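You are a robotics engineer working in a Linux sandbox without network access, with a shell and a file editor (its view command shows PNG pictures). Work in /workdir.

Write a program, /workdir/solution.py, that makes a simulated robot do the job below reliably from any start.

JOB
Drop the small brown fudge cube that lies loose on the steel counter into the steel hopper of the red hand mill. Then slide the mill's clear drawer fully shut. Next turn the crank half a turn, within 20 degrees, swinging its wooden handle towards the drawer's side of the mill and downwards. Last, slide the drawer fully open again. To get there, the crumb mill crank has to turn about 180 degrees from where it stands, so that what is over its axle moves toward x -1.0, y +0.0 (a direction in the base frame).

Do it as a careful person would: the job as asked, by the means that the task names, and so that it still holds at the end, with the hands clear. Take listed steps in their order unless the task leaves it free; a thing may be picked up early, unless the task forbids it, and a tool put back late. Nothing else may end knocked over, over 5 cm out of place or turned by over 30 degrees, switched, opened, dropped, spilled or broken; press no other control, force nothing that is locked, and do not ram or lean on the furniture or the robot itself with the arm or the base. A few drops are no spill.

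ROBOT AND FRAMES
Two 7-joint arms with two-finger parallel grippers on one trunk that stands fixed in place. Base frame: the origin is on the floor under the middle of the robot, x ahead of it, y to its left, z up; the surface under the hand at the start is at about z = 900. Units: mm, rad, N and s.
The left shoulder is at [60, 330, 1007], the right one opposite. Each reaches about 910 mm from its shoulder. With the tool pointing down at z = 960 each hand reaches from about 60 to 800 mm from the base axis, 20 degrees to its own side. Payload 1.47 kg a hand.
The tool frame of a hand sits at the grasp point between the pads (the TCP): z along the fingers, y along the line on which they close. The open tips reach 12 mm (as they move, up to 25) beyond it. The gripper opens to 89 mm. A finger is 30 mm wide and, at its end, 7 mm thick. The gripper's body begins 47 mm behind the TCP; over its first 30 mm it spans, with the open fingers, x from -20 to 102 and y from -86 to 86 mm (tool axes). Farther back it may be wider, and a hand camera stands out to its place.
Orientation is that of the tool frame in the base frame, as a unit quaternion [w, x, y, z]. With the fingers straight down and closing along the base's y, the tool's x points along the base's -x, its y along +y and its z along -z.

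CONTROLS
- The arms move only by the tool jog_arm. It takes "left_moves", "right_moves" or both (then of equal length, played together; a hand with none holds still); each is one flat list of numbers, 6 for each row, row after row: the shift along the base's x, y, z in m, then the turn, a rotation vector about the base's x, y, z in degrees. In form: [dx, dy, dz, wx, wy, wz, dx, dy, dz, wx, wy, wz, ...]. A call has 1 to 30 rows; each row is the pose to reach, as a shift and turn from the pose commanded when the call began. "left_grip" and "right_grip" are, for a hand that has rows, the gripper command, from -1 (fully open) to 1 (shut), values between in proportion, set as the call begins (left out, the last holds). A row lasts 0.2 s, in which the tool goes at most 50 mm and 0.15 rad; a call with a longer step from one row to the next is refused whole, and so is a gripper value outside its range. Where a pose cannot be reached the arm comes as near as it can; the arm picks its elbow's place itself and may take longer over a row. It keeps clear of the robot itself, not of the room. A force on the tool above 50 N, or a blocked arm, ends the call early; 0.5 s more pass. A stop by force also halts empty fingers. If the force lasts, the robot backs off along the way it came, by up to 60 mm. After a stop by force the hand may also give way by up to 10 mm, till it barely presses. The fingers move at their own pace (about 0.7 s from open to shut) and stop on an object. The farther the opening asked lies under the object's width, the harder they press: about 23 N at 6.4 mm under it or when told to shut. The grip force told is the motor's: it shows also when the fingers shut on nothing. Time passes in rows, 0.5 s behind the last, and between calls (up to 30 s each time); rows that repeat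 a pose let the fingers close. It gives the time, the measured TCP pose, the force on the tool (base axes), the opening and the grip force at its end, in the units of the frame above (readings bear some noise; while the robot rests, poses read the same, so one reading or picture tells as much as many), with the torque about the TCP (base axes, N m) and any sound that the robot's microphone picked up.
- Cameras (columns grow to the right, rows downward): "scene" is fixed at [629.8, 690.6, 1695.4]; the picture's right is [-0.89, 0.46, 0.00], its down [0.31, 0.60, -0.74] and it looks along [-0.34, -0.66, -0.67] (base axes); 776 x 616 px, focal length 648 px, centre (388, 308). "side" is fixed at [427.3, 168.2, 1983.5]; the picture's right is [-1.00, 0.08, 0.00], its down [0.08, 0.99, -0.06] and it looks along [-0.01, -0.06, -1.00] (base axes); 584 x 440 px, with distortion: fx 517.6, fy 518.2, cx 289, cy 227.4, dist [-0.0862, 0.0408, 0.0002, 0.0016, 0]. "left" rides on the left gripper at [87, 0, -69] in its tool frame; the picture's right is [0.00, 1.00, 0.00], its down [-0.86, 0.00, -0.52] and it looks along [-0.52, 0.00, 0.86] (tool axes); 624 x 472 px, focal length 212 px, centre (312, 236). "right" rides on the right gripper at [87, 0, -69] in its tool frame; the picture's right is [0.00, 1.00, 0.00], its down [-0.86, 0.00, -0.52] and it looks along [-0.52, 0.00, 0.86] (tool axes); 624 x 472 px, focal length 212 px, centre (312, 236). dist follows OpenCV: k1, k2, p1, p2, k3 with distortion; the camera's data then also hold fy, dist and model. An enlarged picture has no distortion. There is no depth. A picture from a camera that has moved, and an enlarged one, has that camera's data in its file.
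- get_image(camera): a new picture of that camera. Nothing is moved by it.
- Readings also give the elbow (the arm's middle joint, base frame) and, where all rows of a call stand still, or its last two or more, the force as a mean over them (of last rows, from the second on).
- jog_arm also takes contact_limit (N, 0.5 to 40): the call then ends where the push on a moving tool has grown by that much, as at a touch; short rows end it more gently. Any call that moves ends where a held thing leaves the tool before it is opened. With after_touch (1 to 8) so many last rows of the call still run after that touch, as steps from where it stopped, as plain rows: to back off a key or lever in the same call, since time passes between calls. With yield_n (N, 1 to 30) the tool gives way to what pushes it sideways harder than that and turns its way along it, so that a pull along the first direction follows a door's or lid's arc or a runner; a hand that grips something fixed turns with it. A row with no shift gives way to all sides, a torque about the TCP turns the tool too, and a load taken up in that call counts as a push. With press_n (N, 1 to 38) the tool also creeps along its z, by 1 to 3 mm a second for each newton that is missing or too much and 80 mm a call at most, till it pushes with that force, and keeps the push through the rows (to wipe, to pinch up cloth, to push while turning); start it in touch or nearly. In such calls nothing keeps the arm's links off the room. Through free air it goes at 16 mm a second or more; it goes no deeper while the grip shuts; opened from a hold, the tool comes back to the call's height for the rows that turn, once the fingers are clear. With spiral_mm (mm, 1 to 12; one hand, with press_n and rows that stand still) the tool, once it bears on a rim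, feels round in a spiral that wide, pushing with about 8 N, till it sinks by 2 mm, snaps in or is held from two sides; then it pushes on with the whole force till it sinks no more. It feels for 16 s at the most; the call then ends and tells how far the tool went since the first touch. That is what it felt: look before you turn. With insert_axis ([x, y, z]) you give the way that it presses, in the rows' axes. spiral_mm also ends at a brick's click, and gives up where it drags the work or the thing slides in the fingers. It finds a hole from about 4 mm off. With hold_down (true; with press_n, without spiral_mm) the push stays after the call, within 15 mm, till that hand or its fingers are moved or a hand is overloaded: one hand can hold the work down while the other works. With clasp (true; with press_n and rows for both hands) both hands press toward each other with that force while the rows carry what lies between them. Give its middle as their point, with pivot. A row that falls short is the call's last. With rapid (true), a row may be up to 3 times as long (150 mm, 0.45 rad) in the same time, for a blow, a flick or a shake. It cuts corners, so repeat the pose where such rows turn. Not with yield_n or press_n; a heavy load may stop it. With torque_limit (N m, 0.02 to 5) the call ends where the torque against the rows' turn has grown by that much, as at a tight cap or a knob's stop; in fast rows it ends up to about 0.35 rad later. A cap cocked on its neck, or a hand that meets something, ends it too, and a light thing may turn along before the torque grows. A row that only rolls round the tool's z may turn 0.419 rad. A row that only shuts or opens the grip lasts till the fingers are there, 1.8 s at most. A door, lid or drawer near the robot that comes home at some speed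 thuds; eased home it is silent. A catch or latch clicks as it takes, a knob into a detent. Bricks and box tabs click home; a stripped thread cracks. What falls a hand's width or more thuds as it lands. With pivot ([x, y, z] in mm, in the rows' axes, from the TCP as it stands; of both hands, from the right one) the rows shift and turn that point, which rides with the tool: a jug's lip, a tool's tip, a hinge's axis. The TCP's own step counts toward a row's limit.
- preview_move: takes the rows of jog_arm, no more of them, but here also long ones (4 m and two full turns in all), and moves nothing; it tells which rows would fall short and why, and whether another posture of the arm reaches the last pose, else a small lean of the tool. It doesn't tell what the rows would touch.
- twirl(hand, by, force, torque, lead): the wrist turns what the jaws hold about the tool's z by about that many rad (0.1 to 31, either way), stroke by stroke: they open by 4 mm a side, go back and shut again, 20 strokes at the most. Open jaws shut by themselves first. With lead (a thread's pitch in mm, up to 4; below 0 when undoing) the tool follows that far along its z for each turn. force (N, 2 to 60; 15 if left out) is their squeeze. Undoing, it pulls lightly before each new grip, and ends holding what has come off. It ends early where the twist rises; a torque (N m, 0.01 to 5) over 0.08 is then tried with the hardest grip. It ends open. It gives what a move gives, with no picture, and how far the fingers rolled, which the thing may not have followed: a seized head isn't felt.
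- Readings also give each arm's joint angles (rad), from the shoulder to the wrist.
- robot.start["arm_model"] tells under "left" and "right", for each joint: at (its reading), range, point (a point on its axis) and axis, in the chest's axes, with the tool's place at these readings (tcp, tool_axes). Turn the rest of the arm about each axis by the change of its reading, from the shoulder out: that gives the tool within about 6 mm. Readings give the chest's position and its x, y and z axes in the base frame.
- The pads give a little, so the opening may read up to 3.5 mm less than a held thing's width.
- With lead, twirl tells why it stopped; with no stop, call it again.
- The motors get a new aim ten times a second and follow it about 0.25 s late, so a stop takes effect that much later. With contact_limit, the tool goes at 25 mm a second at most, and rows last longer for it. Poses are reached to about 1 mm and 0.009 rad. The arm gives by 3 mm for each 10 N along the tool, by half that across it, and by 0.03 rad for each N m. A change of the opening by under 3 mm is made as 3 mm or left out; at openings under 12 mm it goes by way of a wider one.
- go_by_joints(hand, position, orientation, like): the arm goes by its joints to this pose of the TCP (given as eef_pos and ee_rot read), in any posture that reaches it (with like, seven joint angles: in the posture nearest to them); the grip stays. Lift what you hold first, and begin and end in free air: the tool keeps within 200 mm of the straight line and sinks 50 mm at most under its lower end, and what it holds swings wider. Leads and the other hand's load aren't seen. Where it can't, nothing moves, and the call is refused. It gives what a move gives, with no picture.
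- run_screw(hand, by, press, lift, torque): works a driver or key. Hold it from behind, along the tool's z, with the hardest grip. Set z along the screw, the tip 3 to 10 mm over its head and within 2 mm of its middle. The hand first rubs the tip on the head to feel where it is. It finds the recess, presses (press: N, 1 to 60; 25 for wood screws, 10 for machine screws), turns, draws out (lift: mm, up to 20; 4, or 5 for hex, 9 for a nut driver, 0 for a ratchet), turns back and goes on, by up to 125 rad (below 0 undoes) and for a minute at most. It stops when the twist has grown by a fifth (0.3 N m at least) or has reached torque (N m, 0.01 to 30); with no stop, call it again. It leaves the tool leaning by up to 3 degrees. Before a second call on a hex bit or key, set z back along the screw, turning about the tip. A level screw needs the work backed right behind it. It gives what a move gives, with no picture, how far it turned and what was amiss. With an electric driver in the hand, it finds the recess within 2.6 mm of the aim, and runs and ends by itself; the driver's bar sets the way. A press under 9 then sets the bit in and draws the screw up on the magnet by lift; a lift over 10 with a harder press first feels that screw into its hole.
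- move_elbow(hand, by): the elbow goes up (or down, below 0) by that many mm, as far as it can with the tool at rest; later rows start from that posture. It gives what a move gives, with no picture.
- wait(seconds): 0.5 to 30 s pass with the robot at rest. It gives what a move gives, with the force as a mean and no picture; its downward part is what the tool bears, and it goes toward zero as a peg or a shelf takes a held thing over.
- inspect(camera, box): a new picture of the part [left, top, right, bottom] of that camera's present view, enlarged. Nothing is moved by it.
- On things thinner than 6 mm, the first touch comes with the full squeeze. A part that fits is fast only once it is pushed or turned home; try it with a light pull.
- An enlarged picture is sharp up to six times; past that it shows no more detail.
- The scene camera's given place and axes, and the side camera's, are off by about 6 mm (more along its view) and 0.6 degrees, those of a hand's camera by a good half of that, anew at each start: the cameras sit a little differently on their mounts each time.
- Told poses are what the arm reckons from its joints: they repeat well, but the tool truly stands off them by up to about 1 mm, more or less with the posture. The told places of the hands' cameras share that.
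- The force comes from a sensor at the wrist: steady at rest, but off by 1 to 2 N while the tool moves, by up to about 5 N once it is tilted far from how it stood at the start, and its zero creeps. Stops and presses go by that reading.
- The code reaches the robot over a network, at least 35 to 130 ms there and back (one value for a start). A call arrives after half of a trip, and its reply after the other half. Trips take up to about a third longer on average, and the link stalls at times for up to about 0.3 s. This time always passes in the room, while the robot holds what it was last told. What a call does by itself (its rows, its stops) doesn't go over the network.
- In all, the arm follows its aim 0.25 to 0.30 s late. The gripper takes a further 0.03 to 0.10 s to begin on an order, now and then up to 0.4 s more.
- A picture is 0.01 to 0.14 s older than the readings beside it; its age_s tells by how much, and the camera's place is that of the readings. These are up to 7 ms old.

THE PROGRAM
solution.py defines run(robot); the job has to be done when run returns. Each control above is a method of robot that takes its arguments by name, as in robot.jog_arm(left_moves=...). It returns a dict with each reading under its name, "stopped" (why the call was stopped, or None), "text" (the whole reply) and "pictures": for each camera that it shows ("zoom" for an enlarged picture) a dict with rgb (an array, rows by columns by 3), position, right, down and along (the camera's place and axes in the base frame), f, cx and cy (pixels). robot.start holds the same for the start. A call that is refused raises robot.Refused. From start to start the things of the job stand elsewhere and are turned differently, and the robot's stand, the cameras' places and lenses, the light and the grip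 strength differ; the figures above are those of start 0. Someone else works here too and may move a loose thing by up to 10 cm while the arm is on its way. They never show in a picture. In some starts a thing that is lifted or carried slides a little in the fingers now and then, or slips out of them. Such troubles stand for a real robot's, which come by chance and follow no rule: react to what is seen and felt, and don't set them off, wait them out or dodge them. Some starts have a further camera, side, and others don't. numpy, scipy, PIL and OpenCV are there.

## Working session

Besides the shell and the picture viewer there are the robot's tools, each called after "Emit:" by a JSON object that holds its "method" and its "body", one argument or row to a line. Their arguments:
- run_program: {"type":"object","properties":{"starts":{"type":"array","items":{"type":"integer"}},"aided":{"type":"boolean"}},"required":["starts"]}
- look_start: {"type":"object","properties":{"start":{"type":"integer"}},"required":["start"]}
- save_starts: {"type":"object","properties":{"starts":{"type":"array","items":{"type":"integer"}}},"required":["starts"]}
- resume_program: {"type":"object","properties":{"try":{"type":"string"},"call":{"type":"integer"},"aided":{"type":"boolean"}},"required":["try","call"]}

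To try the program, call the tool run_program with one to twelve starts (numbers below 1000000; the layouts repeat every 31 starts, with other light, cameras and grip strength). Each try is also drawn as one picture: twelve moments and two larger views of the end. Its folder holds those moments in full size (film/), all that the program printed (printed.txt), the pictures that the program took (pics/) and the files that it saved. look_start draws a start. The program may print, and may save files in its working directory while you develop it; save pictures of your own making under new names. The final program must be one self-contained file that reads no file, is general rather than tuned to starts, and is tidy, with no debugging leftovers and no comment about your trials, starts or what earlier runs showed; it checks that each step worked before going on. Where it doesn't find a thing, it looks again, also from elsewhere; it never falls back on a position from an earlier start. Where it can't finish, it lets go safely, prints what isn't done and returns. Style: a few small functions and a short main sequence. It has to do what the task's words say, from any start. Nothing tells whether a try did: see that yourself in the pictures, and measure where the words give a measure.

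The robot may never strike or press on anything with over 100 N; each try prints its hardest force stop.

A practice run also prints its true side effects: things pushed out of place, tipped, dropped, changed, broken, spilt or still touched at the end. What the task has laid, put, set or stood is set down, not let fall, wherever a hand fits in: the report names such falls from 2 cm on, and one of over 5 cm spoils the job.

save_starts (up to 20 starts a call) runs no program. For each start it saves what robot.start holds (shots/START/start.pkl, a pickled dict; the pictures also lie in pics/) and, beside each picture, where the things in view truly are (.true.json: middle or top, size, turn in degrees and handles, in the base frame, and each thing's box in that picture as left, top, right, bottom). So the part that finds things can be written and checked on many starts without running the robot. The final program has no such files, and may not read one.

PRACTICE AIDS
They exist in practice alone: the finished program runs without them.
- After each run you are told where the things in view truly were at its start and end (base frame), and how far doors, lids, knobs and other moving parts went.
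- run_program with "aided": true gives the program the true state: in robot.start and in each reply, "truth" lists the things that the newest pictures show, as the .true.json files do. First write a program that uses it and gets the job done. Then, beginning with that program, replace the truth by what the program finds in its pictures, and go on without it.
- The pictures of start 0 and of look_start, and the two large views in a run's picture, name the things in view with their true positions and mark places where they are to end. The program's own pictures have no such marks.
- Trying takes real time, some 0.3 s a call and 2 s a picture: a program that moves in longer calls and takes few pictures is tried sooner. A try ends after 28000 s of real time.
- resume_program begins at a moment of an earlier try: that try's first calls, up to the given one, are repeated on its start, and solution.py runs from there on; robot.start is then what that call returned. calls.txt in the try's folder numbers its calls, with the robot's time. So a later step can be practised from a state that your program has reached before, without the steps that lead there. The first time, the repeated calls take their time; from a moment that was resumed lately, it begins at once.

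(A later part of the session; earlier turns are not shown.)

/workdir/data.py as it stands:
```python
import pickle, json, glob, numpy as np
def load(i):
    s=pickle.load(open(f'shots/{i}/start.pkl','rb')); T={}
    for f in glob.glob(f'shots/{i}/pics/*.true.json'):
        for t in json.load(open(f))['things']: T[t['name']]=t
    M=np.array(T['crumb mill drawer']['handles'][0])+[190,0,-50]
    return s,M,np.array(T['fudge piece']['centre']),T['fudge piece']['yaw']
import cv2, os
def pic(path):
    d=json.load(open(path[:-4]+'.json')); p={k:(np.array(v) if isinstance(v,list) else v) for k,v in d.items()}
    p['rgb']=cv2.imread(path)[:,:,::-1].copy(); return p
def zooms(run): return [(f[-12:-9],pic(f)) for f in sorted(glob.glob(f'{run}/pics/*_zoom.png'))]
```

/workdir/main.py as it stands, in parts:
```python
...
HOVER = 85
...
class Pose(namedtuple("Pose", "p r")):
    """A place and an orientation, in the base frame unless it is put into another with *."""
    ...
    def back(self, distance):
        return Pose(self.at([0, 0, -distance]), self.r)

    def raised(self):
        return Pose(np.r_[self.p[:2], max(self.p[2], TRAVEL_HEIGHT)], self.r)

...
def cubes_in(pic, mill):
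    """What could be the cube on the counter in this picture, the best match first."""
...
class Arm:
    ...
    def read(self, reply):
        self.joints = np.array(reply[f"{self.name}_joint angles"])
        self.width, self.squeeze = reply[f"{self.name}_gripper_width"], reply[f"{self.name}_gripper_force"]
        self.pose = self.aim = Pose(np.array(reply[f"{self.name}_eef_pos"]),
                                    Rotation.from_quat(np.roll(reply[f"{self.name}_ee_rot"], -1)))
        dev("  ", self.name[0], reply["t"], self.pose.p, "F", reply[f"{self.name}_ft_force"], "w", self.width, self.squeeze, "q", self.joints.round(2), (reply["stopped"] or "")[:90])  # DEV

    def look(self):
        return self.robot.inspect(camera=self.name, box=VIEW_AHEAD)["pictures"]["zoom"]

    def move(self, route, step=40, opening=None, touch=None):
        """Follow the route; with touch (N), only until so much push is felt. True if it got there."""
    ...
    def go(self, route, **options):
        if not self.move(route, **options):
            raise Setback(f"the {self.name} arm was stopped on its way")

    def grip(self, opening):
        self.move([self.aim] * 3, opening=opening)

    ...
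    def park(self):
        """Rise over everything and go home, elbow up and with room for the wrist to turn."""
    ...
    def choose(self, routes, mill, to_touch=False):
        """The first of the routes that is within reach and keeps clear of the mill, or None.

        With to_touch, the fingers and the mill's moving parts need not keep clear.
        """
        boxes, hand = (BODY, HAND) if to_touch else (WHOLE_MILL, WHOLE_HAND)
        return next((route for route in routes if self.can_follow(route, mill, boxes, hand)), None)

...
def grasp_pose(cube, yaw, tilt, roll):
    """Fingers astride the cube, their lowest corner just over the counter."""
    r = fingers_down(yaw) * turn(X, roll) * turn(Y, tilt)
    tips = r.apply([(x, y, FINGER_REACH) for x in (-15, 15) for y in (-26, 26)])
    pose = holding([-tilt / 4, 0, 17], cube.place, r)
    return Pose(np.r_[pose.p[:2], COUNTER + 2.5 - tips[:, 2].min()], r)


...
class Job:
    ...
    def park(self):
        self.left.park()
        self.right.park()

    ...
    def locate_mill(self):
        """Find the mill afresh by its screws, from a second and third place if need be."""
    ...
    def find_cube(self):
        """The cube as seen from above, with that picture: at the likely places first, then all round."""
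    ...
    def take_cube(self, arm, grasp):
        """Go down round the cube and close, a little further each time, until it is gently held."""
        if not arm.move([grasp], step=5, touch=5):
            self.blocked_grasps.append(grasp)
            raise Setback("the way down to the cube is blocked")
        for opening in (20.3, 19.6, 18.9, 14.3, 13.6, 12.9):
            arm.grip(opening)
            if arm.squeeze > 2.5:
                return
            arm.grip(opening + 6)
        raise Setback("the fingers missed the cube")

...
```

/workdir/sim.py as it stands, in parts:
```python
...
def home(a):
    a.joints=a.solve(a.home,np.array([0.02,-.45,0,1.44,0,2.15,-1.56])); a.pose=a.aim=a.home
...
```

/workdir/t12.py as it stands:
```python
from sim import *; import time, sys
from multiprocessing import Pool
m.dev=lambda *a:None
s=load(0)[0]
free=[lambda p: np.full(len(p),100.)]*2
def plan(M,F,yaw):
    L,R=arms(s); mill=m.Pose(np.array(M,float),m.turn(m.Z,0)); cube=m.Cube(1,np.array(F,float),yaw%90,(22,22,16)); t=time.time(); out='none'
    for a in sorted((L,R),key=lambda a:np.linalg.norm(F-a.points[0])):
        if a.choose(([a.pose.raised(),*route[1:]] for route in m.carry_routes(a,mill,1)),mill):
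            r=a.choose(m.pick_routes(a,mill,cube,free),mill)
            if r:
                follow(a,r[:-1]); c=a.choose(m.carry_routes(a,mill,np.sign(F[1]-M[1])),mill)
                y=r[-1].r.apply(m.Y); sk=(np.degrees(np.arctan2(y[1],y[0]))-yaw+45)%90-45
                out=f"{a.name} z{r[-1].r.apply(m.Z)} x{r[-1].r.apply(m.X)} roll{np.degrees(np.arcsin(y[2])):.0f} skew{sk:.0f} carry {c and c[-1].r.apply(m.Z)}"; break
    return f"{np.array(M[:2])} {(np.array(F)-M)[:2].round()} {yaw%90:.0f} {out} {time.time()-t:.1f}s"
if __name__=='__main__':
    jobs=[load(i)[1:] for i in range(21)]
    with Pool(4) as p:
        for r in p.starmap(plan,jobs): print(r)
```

```bash
cd /workdir && cp main.py solution.py && grep -n "def grasp_pose" -A36 main.py && cat t13.py | head -70 && cat sim.py
```

```text
421:def grasp_pose(cube, yaw, tilt, roll):
422-    """Fingers astride the cube, their lowest corner just over the counter."""
423-    r = fingers_down(yaw) * turn(X, roll) * turn(Y, tilt)
424-    tips = r.apply([(x, y, FINGER_REACH) for x in (-15, 15) for y in (-26, 26)])
425-    pose = holding([-tilt / 4, 0, 17], cube.place, r)
426-    return Pose(np.r_[pose.p[:2], COUNTER + 2.5 - tips[:, 2].min()], r)
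427-
428-
429-def alike(a, b):
430-    """Whether two grasps put the fingers in much the same places."""
431-    across, along = np.sum(a.r.apply([Y, Z]) * b.r.apply([Y, Z]), axis=1)
432-    return np.linalg.norm(a.p - b.p) < 20 and abs(across) > 0.9 and along > 0.9
433-
434-
435-def pick_routes(arm, mill, cube, rooms):
436-    """Routes down to the cube, the most upright, square and roomy first."""
437-    rated = []
438-    for quarter, skew, tilt, roll in product(range(4), (0, -20, 20), range(-40, 41, 10), range(-20, 21, 10)):
439-        grasp = grasp_pose(cube, cube.yaw + 90 * quarter + skew, tilt, roll)
440-        hover = grasp.back(HOVER)
441-        balls = balls_at(grasp, WHOLE_HAND)
442-        lows = (balls[balls[:, 2] - balls[:, 3] < COUNTER + height] for height in (75, 58))
443-        dark_gap, edge_gap = ((room(low[:, :3]) - low[:, 3]).min() for room, low in zip(rooms, lows))
444-        cost = (0.3 * abs(tilt) + 0.7 * abs(roll) + 0.7 * abs(skew) + (grasp.r * arm.home.r.inv()).magnitude()
445-                - min(dark_gap, 15) - 0.4 * min(edge_gap, 10))
446-        gap = gap_along(mill, hover, grasp)
447-        for nearer in (0, 150):
448-            high = Pose(hover.p - nearer * X, hover.r).raised()
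449-            if gap > 3 and gap_along(mill, high, hover) > 14:
450-                rated.append((cost - min(gap, 14) + 0.01 * nearer, [arm.pose.raised(), high, hover, grasp]))
451-    return [route for _, route in sorted(rated, key=lambda pair: pair[0])]
452-
453-
454-def carry_routes(arm, mill, side):
455-    """Routes up beside the mill, away from the open drawer, and down into the hopper's mouth."""
456-    yaws = sorted(range(0, 271, 30),
457-                  key=lambda yaw: (arm.leaning(mill.p, 0, yaw) * arm.pose.r.inv()).magnitude())
from t12 import *
rng=np.random.default_rng(int(sys.argv[1])); jobs=[]
if sys.argv[2]=='near':
    for k in range(40):
        M=np.array([rng.choice([480,530,580,630]),rng.choice([-80,20,70,120]),900.])
        rel=[rng.uniform(-100,100),rng.uniform(94,120),8] if k%2 else [rng.uniform(-190,-90),rng.uniform(76,100),8]
        jobs.append((M,M+rel,rng.uniform(0,90)))
else:
    for k in range(40):
        M=np.array([rng.choice([630,680,730]),rng.choice([-230,-180,-130,-80,-30,20,120,170]),900.])
        jobs.append((M,M+[rng.uniform(-190,100),rng.uniform(120,250),8],rng.uniform(0,90)))
with Pool(2) as p:
    for r in p.starmap(plan,jobs): print(r)
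from data import *; import main as m, io, contextlib
np.set_printoptions(precision=2,suppress=True,linewidth=160)
class Fake:
    def __init__(s,start): s.start=start
def arms(start):
    with contextlib.redirect_stdout(io.StringIO()):
        A=[m.Arm(Fake(start),n) for n in('left','right')]
    for a in A: home(a)
    return A
def home(a):
    a.joints=a.solve(a.home,np.array([0.02,-.45,0,1.44,0,2.15,-1.56])); a.pose=a.aim=a.home
def follow(a,route):
    for p in m.steps_along([a.pose,*route],30): a.joints=a.solve(p,a.joints)
    a.pose=a.aim=route[-1]
def why(a,route,mill,boxes=m.WHOLE_MILL):
    j=a.joints
    for p in m.steps_along([a.pose,*route],30):
        j0=j; j=a.solve(p,j)
        if j is None: return ('ik',p.p.round(),j0)
        pts=a.linkage(j)[1]
        g1=m.gap_to(mill,boxes,m.balls_at(p,m.HAND)); g2=m.gap_to(mill,boxes,np.c_[np.linspace(pts[3],pts[5],6),np.full(6,55)])
        if min(g1,g2)<4: return ('gap',p.p.round(),round(g1),round(g2))
```

```bash
cd /workdir && cat t12.py; nproc; grep -h "^grasp" runs/01[34]_*/log.txt | python -c "
import sys,re,numpy as np
for l in sys.stdin:
    v=[np.array(x.split(),float) for x in re.findall(r'\[(.*?)\]',l)]
    y=np.cross(v[1],v[2]); print(l.split()[1], v[0], 'roll',round(np.degrees(np.arcsin(abs(y[2])))), 'tilt', round(np.degrees(np.arctan2(v[2][2],-v[1][2]))))
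" | awk '$0!~/roll 0 /'
```

```text
from sim import *; import time, sys
from multiprocessing import Pool
m.dev=lambda *a:None
s=load(0)[0]
free=[lambda p: np.full(len(p),100.)]*2
def plan(M,F,yaw):
    L,R=arms(s); mill=m.Pose(np.array(M,float),m.turn(m.Z,0)); cube=m.Cube(1,np.array(F,float),yaw%90,(22,22,16)); t=time.time(); out='none'
    for a in sorted((L,R),key=lambda a:np.linalg.norm(F-a.points[0])):
        if a.choose(([a.pose.raised(),*route[1:]] for route in m.carry_routes(a,mill,1)),mill):
            r=a.choose(m.pick_routes(a,mill,cube,free),mill)
            if r:
                follow(a,r[:-1]); c=a.choose(m.carry_routes(a,mill,np.sign(F[1]-M[1])),mill)
                y=r[-1].r.apply(m.Y); sk=(np.degrees(np.arctan2(y[1],y[0]))-yaw+45)%90-45
                out=f"{a.name} z{r[-1].r.apply(m.Z)} x{r[-1].r.apply(m.X)} roll{np.degrees(np.arcsin(y[2])):.0f} skew{sk:.0f} carry {c and c[-1].r.apply(m.Z)}"; break
    return f"{np.array(M[:2])} {(np.array(F)-M)[:2].round()} {yaw%90:.0f} {out} {time.time()-t:.1f}s"
if __name__=='__main__':
    jobs=[load(i)[1:] for i in range(21)]
    with Pool(4) as p:
        for r in p.starmap(plan,jobs): print(r)
2
left [354.3 164.4 930.7] roll 10 tilt 0
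left [617.3 236.3 930.7] roll 10 tilt 0
left [806.  197.4 934.3] roll 10 tilt 20
left [484.7 156.8 934.3] roll 10 tilt 20
left [400.1 164.6 932.9] roll 10 tilt 10
right [734.9 -93.9 937.4] roll 20 tilt 20
right [730.7 -94.1 937.4] roll 20 tilt 20
right [ 729.9 -101.5  937.4] roll 20 tilt 20
left [638.6 143.2 938. ] roll 20 tilt -30
left [530.7 163.5 930.7] roll 10 tilt 0
```

```bash
cd /workdir && cat > exp1.py <<'E'

def run(robot):
    job = Job(robot); job.park(); mill = job.locate_mill()
    for skew, tilt, roll in ((0,0,0),(0,0,20),(0,20,20),(0,-30,-20),(15,20,10),(-15,0,-20)):
        cube, pic = job.find_cube()
        arm = job.left
        routes = []
        for q in range(4):
            g = grasp_pose(cube, cube.yaw + 90*q + skew, tilt, roll)
            routes.append([arm.pose.raised(), g.back(HOVER).raised(), g.back(HOVER), g])
        routes.sort(key=lambda r: (r[-1].r * arm.pose.r.inv()).magnitude())
        routes = [r for r in routes if r[-1].r.apply(Z)[0] > -0.05] or routes
        route = arm.choose(routes, mill)
        if not route: print("no route", skew, tilt, roll); continue
        *appr, g = route
        arm.go(appr, opening=38)
        seen = cubes_in(arm.look(), mill)[0]
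        g = Pose(g.p + (seen.place - cube.place)*[1,1,0], g.r)
        ok = arm.move([g], step=5, touch=5)
        print("skew", skew, "tilt", tilt, "roll", roll, "yaw", cube.yaw, seen.yaw, ok)
        if ok:
            arm.grip(27)
            ok = arm.move([Pose(g.p - 10*Z, g.r)], step=0.6, touch=2.5)
            print("  touch at", round(arm.pose.p[2] - g.p[2], 1), ok)
            arm.move([Pose(arm.pose.p + 1.2*Z, g.r)])
            for o in (20.3, 19.6, 18.9, 18.2):
                arm.grip(o); print("  ", o, arm.width, arm.squeeze, end=";")
                if arm.squeeze > 2.5: break
                arm.grip(o+6)
            ok = arm.move([g.back(40)], step=10); print(" lifted", ok, arm.width, arm.squeeze)
            arm.move([g], step=5, touch=4)
        if roll == -20 and skew:
            arm.grip(0); print("hard", arm.width, arm.squeeze); robot.wait(seconds=3)
        arm.grip(38); arm.go([g.back(HOVER)]); job.park()
E
cat main.py exp1.py > solution.py
```

```text
(no output)
```

Emit:
{"method": "run_program", "body": {
  "starts": [0,6]
}}

```text
start 0: the program ran to its end; ended at 188 s after 120 calls; force stops 0; side effects: none; picture: runs/016_start0/film.png
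truly, at the start (base frame, mm): fudge piece middle [360.0, 363.0, 908.0], turned 171.0 degrees; crumb mill hopper top [530.0, 120.0, 1065.0], turned -90.0 degrees; crumb mill drawer middle [426.0, 120.0, 939.0], slid to 90.0 (shut 0.0, open 90.0); crumb mill crank middle [530.0, 107.0, 1036.0], turned to 0.0 degrees (shut 0.0, open 360.0); crumb mill middle [530.0, 120.0, 1017.0], turned -90.0 degrees
truly, at the end (base frame, mm): fudge piece middle [384.0, 356.0, 908.0], turned 163.0 degrees; crumb mill hopper top [530.0, 120.0, 1065.0], turned -90.0 degrees; crumb mill drawer middle [426.0, 120.0, 939.0], slid to 90.0 (shut 0.0, open 90.0); crumb mill crank middle [530.0, 107.0, 1036.0], turned to 0.0 degrees (shut 0.0, open 360.0); citrus press lever middle [665.0, -440.0, 1280.0], turned to 80.0 degrees (shut 80.0, open 0.0); juice beaker middle [428.0, -250.0, 937.0], turned -180.0 degrees; induction plate heat dial middle [489.0, 440.0, 937.0], turned to 210.0 degrees (shut 210.0, open 0.0); crumb mill middle [530.0, 120.0, 1017.0], turned -90.0 degrees
truly, parts that move: crumb mill drawer slides from 0 (shut) to 90 (open) mm: 90 at the start, 90 to 90 on the way, 90 at the end; crumb mill crank turns from 0 (shut) to 360 (open) degrees: 0 at the start, 0 to 0 on the way, 0 at the end; induction plate heat dial turns from 210 (shut) to 0 (open) degrees: 210 at the start, 210 to 210 on the way, 210 at the end; citrus press lever turns from 80 (shut) to 0 (open) degrees: 80 at the start, 80 to 80 on the way, 80 at the end; sugar cupboard door turns from 0 (shut) to 110 (open) degrees: 0 at the start, 0 to 0 on the way, 0 at the end
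skew 0 tilt 0 roll 0 yaw 80 172 True
  touch at -1.5 False
   20.3 21.6 2.8; lifted True 21.6 3.3
skew 0 tilt 0 roll 20 yaw 80 172 True
  touch at -4.0 False
   20.3 23.2 8.0; lifted True 23.2 8.4
skew 0 tilt 20 roll 20 yaw 80 76 True
  touch at -4.2 False
   20.3 23.2 8.9; lifted True 23.2 9.1
skew 0 tilt -30 roll -20 yaw 76 88 True
  touch at -4.1 False
   20.3 23.2 8.0; lifted True 23.2 7.8
skew 15 tilt 20 roll 10 yaw 76 76 True
  touch at -3.0 False
   20.3 22.8 6.1; lifted True 22.4 5.2
skew -15 tilt 0 roll -20 yaw 4 0 True
  touch at -2.2 False
   20.3 20.9 1.7;   19.6 20.9 0.3;   18.9 18.8 0.5;   18.2 18.1 0.0; lifted True 23.9 0.0
hard 0.0 17.1

start 6: the program ran to its end; ended at 192 s after 120 calls; force stops 0; side effects: none; picture: runs/016_start6/film.png
truly, at the start (base frame, mm): fudge piece middle [390.0, 505.0, 908.0], turned -137.0 degrees; crumb mill hopper top [580.0, 120.0, 1065.0], turned -90.0 degrees; crumb mill drawer middle [476.0, 120.0, 939.0], slid to 90.0 (shut 0.0, open 90.0); crumb mill crank middle [580.0, 107.0, 1036.0], turned to 0.0 degrees (shut 0.0, open 360.0); juice beaker middle [478.0, -250.0, 937.0], turned -180.0 degrees; citrus press lever middle [715.0, -440.0, 1280.0], turned to 80.0 degrees (shut 80.0, open 0.0)
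truly, at the end (base frame, mm): fudge piece middle [409.0, 508.0, 908.0], turned -135.0 degrees; crumb mill hopper top [580.0, 120.0, 1065.0], turned -90.0 degrees; crumb mill drawer middle [476.0, 120.0, 939.0], slid to 90.0 (shut 0.0, open 90.0); crumb mill crank middle [580.0, 107.0, 1036.0], turned to 0.0 degrees (shut 0.0, open 360.0); juice beaker middle [478.0, -250.0, 937.0], turned -180.0 degrees; citrus press lever middle [715.0, -440.0, 1280.0], turned to 80.0 degrees (shut 80.0, open 0.0); induction plate heat dial middle [539.0, 440.0, 937.0], turned to 210.0 degrees (shut 210.0, open 0.0)
truly, parts that move: crumb mill drawer slides from 0 (shut) to 90 (open) mm: 90 at the start, 90 to 90 on the way, 90 at the end; crumb mill crank turns from 0 (shut) to 360 (open) degrees: 0 at the start, 0 to 0 on the way, 0 at the end; citrus press lever turns from 80 (shut) to 0 (open) degrees: 80 at the start, 80 to 80 on the way, 80 at the end; induction plate heat dial turns from 210 (shut) to 0 (open) degrees: 210 at the start, 210 to 210 on the way, 210 at the end
skew 0 tilt 0 roll 0 yaw 44 44 True
  touch at -0.7 False
   20.3 21.6 2.9; lifted True 21.6 2.8
skew 0 tilt 0 roll 20 yaw 44 44 True
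  touch at -3.4 False
   20.3 23.1 9.7; lifted True 23.1 9.6
skew 0 tilt 20 roll 20 yaw 44 44 True
  touch at -3.5 False
   20.3 23.1 7.8; lifted True 23.1 7.5
skew 0 tilt -30 roll -20 yaw 44 44 True
  touch at -3.6 False
   20.3 23.1 7.3; lifted True 23.1 7.6
skew 15 tilt 20 roll 10 yaw 44 40 True
  touch at -2.2 False
   20.3 22.5 8.2; lifted True 22.1 3.9
skew -15 tilt 0 roll -20 yaw 60 56 True
  touch at -0.5 False
   20.3 20.8 0.8;   19.6 19.9 0.1;   18.9 19.5 0.7;   18.2 18.9 0.8; lifted True 23.9 0.0
hard 0.0 22.2
```

```bash
cd /workdir && python - <<'E'
s=open('main.py').read()
s=s.replace("product(range(4), (0, -20, 20), range(-40, 41, 10), range(-20, 21, 10))","product(range(4), (0, -16, 16), range(-40, 41, 10), range(-20, 21, 10))")
old='''        cost = (0.3 * abs(tilt) + 0.7 * abs(roll) + 0.7 * abs(skew) + (grasp.r * arm.home.r.inv()).magnitude()
                - min(dark_gap, 15) - 0.4 * min(edge_gap, 10))
'''
new='''        cost = (0.3 * abs(tilt) + 0.7 * abs(roll) + 0.6 * abs(skew) + 0.0003 * abs(skew * roll ** 4) ** 1
                + (grasp.r * arm.home.r.inv()).magnitude() - min(dark_gap, 15) - 0.4 * min(edge_gap, 10))
'''
new='''        cost = (0.3 * abs(tilt) + 0.7 * abs(roll) + abs(skew) * (0.6 + (roll / 15) ** 2)
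                + (grasp.r * arm.home.r.inv()).magnitude() - min(dark_gap, 15) - 0.4 * min(edge_gap, 10))
'''
assert old in s; s=s.replace(old,new)
old='''        for opening in (20.3, 19.6, 18.9, 14.3, 13.6, 12.9):
            arm.grip(opening)
            if arm.squeeze > 2.5:
                return
            arm.grip(opening + 6)
'''
new='''        slope = abs(grasp.r.apply(Y)[2])
        arm.move([Pose(grasp.p - 7 * slope * Z, grasp.r)], step=0.5, opening=27, touch=3)
        for opening in (21.7, 21, 20.3, 19.6, 18.9, 15, 14.3, 13.6, 12.9):
            arm.grip(opening)
            if arm.squeeze > 2.5:
                return
            arm.grip(opening + 5)
'''
assert old in s; s=s.replace(old,new)
open('main.py','w').write(s)
E
cp main.py solution.py; timeout 500 python t12.py
```

```text
[530. 120.] [-170.  243.] 81 left z[ 0.  0. -1.] x[-0.16 -0.99 -0.  ] roll0 skew0 carry [ 0.  0. -1.] 0.8s
[580.  20.] [-194.  180.] 64 left z[ 0.  0. -1.] x[-0.44 -0.9  -0.  ] roll0 skew0 carry [ 0.22 -0.13 -0.97] 2.2s
[480. -80.] [ 27. 150.] 50 left z[-0. -0. -1.] x[ 0.64  0.77 -0.  ] roll-0 skew-0 carry [ 0.19 -0.18 -0.97] 2.3s
[530.  70.] [-154.  103.] 56 left z[-0.19 -0.28 -0.94] x[-0.53 -0.78  0.34] roll0 skew0 carry [ 0.  0. -1.] 0.5s
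[580. 120.] [-88. 340.] 36 left z[-0.  0. -1.] x[ 0.59 -0.81 -0.  ] roll-0 skew0 carry [ 0.24 -0.1  -0.97] 3.6s
[580. 120.] [146. 163.] 66 left z[-0.  0. -1.] x[ 0.91 -0.41 -0.  ] roll0 skew-0 carry [ 0.24 -0.1  -0.97] 3.4s
[580. 120.] [-190.  385.] 43 left z[-0.  0. -1.] x[ 0.68 -0.73 -0.  ] roll0 skew0 carry [ 0.24 -0.1  -0.97] 3.9s
[ 730. -230.] [  5. 130.] 87 right z[ 0.33 -0.19 -0.93] x[ 0.11  0.98 -0.16] roll20 skew-0 carry [ 0.49  0.07 -0.87] 2.1s
[580. 120.] [-142.  157.] 18 left z[ 0.  0. -1.] x[-0.95 -0.31 -0.  ] roll0 skew0 carry [ 0.24 -0.1  -0.97] 3.4s
[530.  70.] [-119.   98.] 24 left z[ 0.02 -0.17 -0.98] x[ 0.14 -0.98  0.17] roll-0 skew-16 carry [ 0.  0. -1.] 0.5s
[580. 120.] [-85. 384.] 27 left z[-0.  0. -1.] x[ 0.45 -0.89 -0.  ] roll-0 skew0 carry [ 0.24 -0.1  -0.97] 3.7s
[530.  20.] [163. 171.] 25 left z[-0.  0. -1.] x[ 0.42 -0.91 -0.  ] roll0 skew0 carry [ 0.22 -0.14 -0.97] 3.6s
[580.  20.] [  4. 141.] 39 left z[-0.13 -0.11 -0.98] x[ 0.77  0.62 -0.17] roll0 skew0 carry [ 0.22 -0.13 -0.97] 2.2s
[530.  70.] [-179.   94.] 8 left z[ 0.02 -0.17 -0.98] x[ 0.14 -0.98  0.17] roll-0 skew0 carry [-0.  0. -1.] 0.5s
[530.  20.] [-27. 208.] 73 left z[ 0.  0. -1.] x[-0.29 -0.96 -0.  ] roll0 skew0 carry [ 0.22 -0.14 -0.97] 3.7s
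[580. 120.] [-121.  118.] 80 left z[-0. -0. -1.] x[ 0.17  0.98 -0.  ] roll0 skew0 carry [ 0.24 -0.1  -0.97] 2.0s
[580.  20.] [ 39. 223.] 38 left z[-0.  0. -1.] x[ 0.62 -0.79 -0.  ] roll0 skew-0 carry [ 0.22 -0.13 -0.97] 2.3s
[530.  70.] [ 98. 148.] 42 left z[-0.  0. -1.] x[ 0.67 -0.74 -0.  ] roll0 skew-0 carry [-0.  0. -1.] 0.6s
[530.  20.] [  9. 158.] 74 left z[-0.  0. -1.] x[ 0.96 -0.28 -0.  ] roll-0 skew0 carry [ 0.22 -0.14 -0.97] 2.8s
[580.  20.] [-97. 132.] 30 left z[-0.06 -0.23 -0.97] x[-0.87 -0.47  0.17] roll-10 skew0 carry [ 0.22 -0.13 -0.97] 1.1s
[580.  70.] [-115.  104.] 46 left z[ 0.46 -0.45 -0.77] x[ 0.55 -0.53  0.64] roll0 skew0 carry [ 0.23 -0.12 -0.97] 1.6s
```

```bash
cd /workdir && timeout 560 python t13.py 1 near | cut -c1-130
```

```text
[530.  70.] [-95.  79.] 85 none 0.3s
[480.  20.] [-15. 116.] 37 left z[ 0.06 -0.37 -0.93] x[-0.82 -0.54  0.16] roll-20 skew0 carry [ 0.  0. -1.] 0.3s
[580.  70.] [-187.   94.] 48 left z[-0.07 -0.16 -0.98] x[-0.43 -0.89  0.17] roll0 skew16 carry [ 0.23 -0.12 -0.97] 1.0s
[630.  20.] [ 58. 102.] 41 none 1.2s
[630. -80.] [-150.   81.] 24 none 1.1s
[480. 120.] [-44. 107.] 88 left z[-0.01 -0.34 -0.94] x[ 0.03  0.94 -0.34] roll0 skew0 carry [-0. -0. -1.] 0.2s
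[580. 120.] [-118.   89.] 25 left z[ 0.03 -0.17 -0.98] x[ 0.15 -0.97  0.17] roll0 skew-16 carry [ 0.24 -0.1  -0.97] 1.3s
[580. -80.] [ 94. 107.] 10 right z[ 0.52 -0.46 -0.72] x[-0.14  0.78 -0.6 ] roll20 skew16 carry [ 0.23  0.11 -0.97] 2.4s
[530.  70.] [-112.   91.] 83 left z[-0.04 -0.34 -0.94] x[-0.12 -0.93  0.34] roll0 skew0 carry [ 0.  0. -1.] 0.2s
[530. -80.] [  6. 106.] 6 left z[-0.06 -0.34 -0.94] x[ 0.17  0.92 -0.34] roll-0 skew-16 carry [ 0.2  -0.17 -0.97] 0.4s
[530.  70.] [-105.   90.] 23 left z[ 0.06 -0.5  -0.87] x[ 0.11 -0.86  0.5 ] roll0 skew-16 carry [-0.  0. -1.] 0.2s
[530. 120.] [  2. 107.] 68 left z[-0.19 -0.46 -0.87] x[ 0.33  0.8  -0.5 ] roll0 skew-0 carry [-0. -0. -1.] 0.2s
[480. -80.] [-108.   92.] 71 left z[-0.11 -0.32 -0.94] x[-0.31 -0.89  0.34] roll0 skew0 carry [ 0.19 -0.18 -0.97] 1.0s
[630. -80.] [60. 99.] 7 left z[-0.08 -0.49 -0.87] x[ 0.13  0.86 -0.5 ] roll-0 skew-16 carry [ 0.41 -0.29 -0.87] 1.0s
[480. 120.] [-104.   97.] 42 left z[ 0.36 -0.13 -0.93] x[0.69 0.71 0.16] roll20 skew-0 carry [-0. -0. -1.] 0.3s
[580.  20.] [-99. 111.] 65 left z[-0.07 -0.16 -0.98] x[-0.42 -0.89  0.17] roll0 skew0 carry [ 0.22 -0.13 -0.97] 0.9s
[530. 120.] [-162.   81.] 58 none 0.7s
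[630. 120.] [93. 98.] 43 left z[ 0.11 -0.36 -0.93] x[ 0.76  0.63 -0.16] roll20 skew-0 carry [ 0.24 -0.09 -0.97] 1.0s
[530. 120.] [-148.   90.] 2 left z[ 0.01 -0.17 -0.98] x[ 0.04 -0.98  0.17] roll-0 skew-0 carry [ 0.  0. -1.] 0.2s
[530.  70.] [ 84. 115.] 80 left z[-0.06 -0.34 -0.94] x[ 0.17  0.92 -0.34] roll0 skew0 carry [-0. -0. -1.] 0.2s
[480.  70.] [-165.   94.] 19 left z[ 0.06 -0.16 -0.98] x[ 0.32 -0.93  0.17] roll0 skew-0 carry [-0.  0. -1.] 0.2s
[630. 120.] [-87. 115.] 15 left z[-0.01 -0.34 -0.94] x[ 0.02  0.94 -0.34] roll0 skew-16 carry [ 0.24 -0.09 -0.97] 1.0s
[480.  20.] [-158.   93.] 16 left z[ 0.05 -0.17 -0.98] x[ 0.27 -0.95  0.17] roll0 skew0 carry [-0.  0. -1.] 0.2s
[580.  20.] [-99. 101.] 38 left z[ 0.34 -0.16 -0.93] x[0.74 0.65 0.16] roll20 skew0 carry [ 0.22 -0.13 -0.97] 1.2s
[580. -80.] [-127.   85.] 65 right z[ 0.14 -0.2  -0.97] x[ 0.18  0.97 -0.17] roll10 skew16 carry [ 0.23  0.11 -0.97] 2.4s
[580.  70.] [-14. 117.] 57 left z[ 0.05 -0.24 -0.97] x[ 0.56  0.81 -0.17] roll10 skew0 carry [ 0.23 -0.12 -0.97] 1.0s
[480. 120.] [-156.   89.] 18 left z[ 0.05 -0.17 -0.98] x[ 0.3  -0.94  0.17] roll0 skew0 carry [-0.  0. -1.] 0.2s
[630. 120.] [-51. 101.] 7 left z[ 0.33 -0.61 -0.72] x[ 0.13  0.79 -0.6 ] roll20 skew-0 carry [ 0.24 -0.09 -0.97] 1.0s
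[630.  20.] [-114.   93.] 12 left z[ 0.03 -0.17 -0.98] x[ 0.2  -0.96  0.17] roll-0 skew0 carry [ 0.23 -0.12 -0.97] 0.9s
[480.  20.] [-16. 111.] 41 left z[-0.48 -0.42 -0.77] x[ 0.58  0.5  -0.64] roll0 skew0 carry [-0. -0. -1.] 0.3s
[480.  70.] [-106.   93.] 33 left z[ 0.19 -0.29 -0.94] x[-0.84 -0.54 -0.  ] roll-20 skew0 carry [ 0.  0. -1.] 0.2s
[530.  20.] [-26.  97.] 18 none 1.1s
[530.  20.] [-159.   84.] 52 none 1.1s
[480. 120.] [ 55. 115.] 68 left z[-0.13 -0.32 -0.94] x[ 0.35  0.87 -0.34] roll-0 skew0 carry [-0. -0. -1.] 0.2s
[580.  70.] [-98.  93.] 45 left z[ 0.12 -0.45 -0.88] x[-0.56 -0.77  0.32] roll-20 skew16 carry [ 0.23 -0.12 -0.97] 0.9s
[580. -80.] [ -2. 100.] 12 none 2.2s
[630.  70.] [-111.   83.] 69 none 1.2s
[630.  70.] [-70. 119.] 36 left z[ 0.06 -0.37 -0.93] x[-0.83 -0.53  0.16] roll-20 skew0 carry [ 0.24 -0.11 -0.97] 1.1s
[580.  20.] [-105.   79.] 66 none 0.7s
[580. -80.] [-22. 100.] 76 right z[ 0.31 -0.49 -0.81] x[ 0.15  0.87 -0.47] roll20 skew16 carry [ 0.23  0.11 -0.97] 2.5s
```

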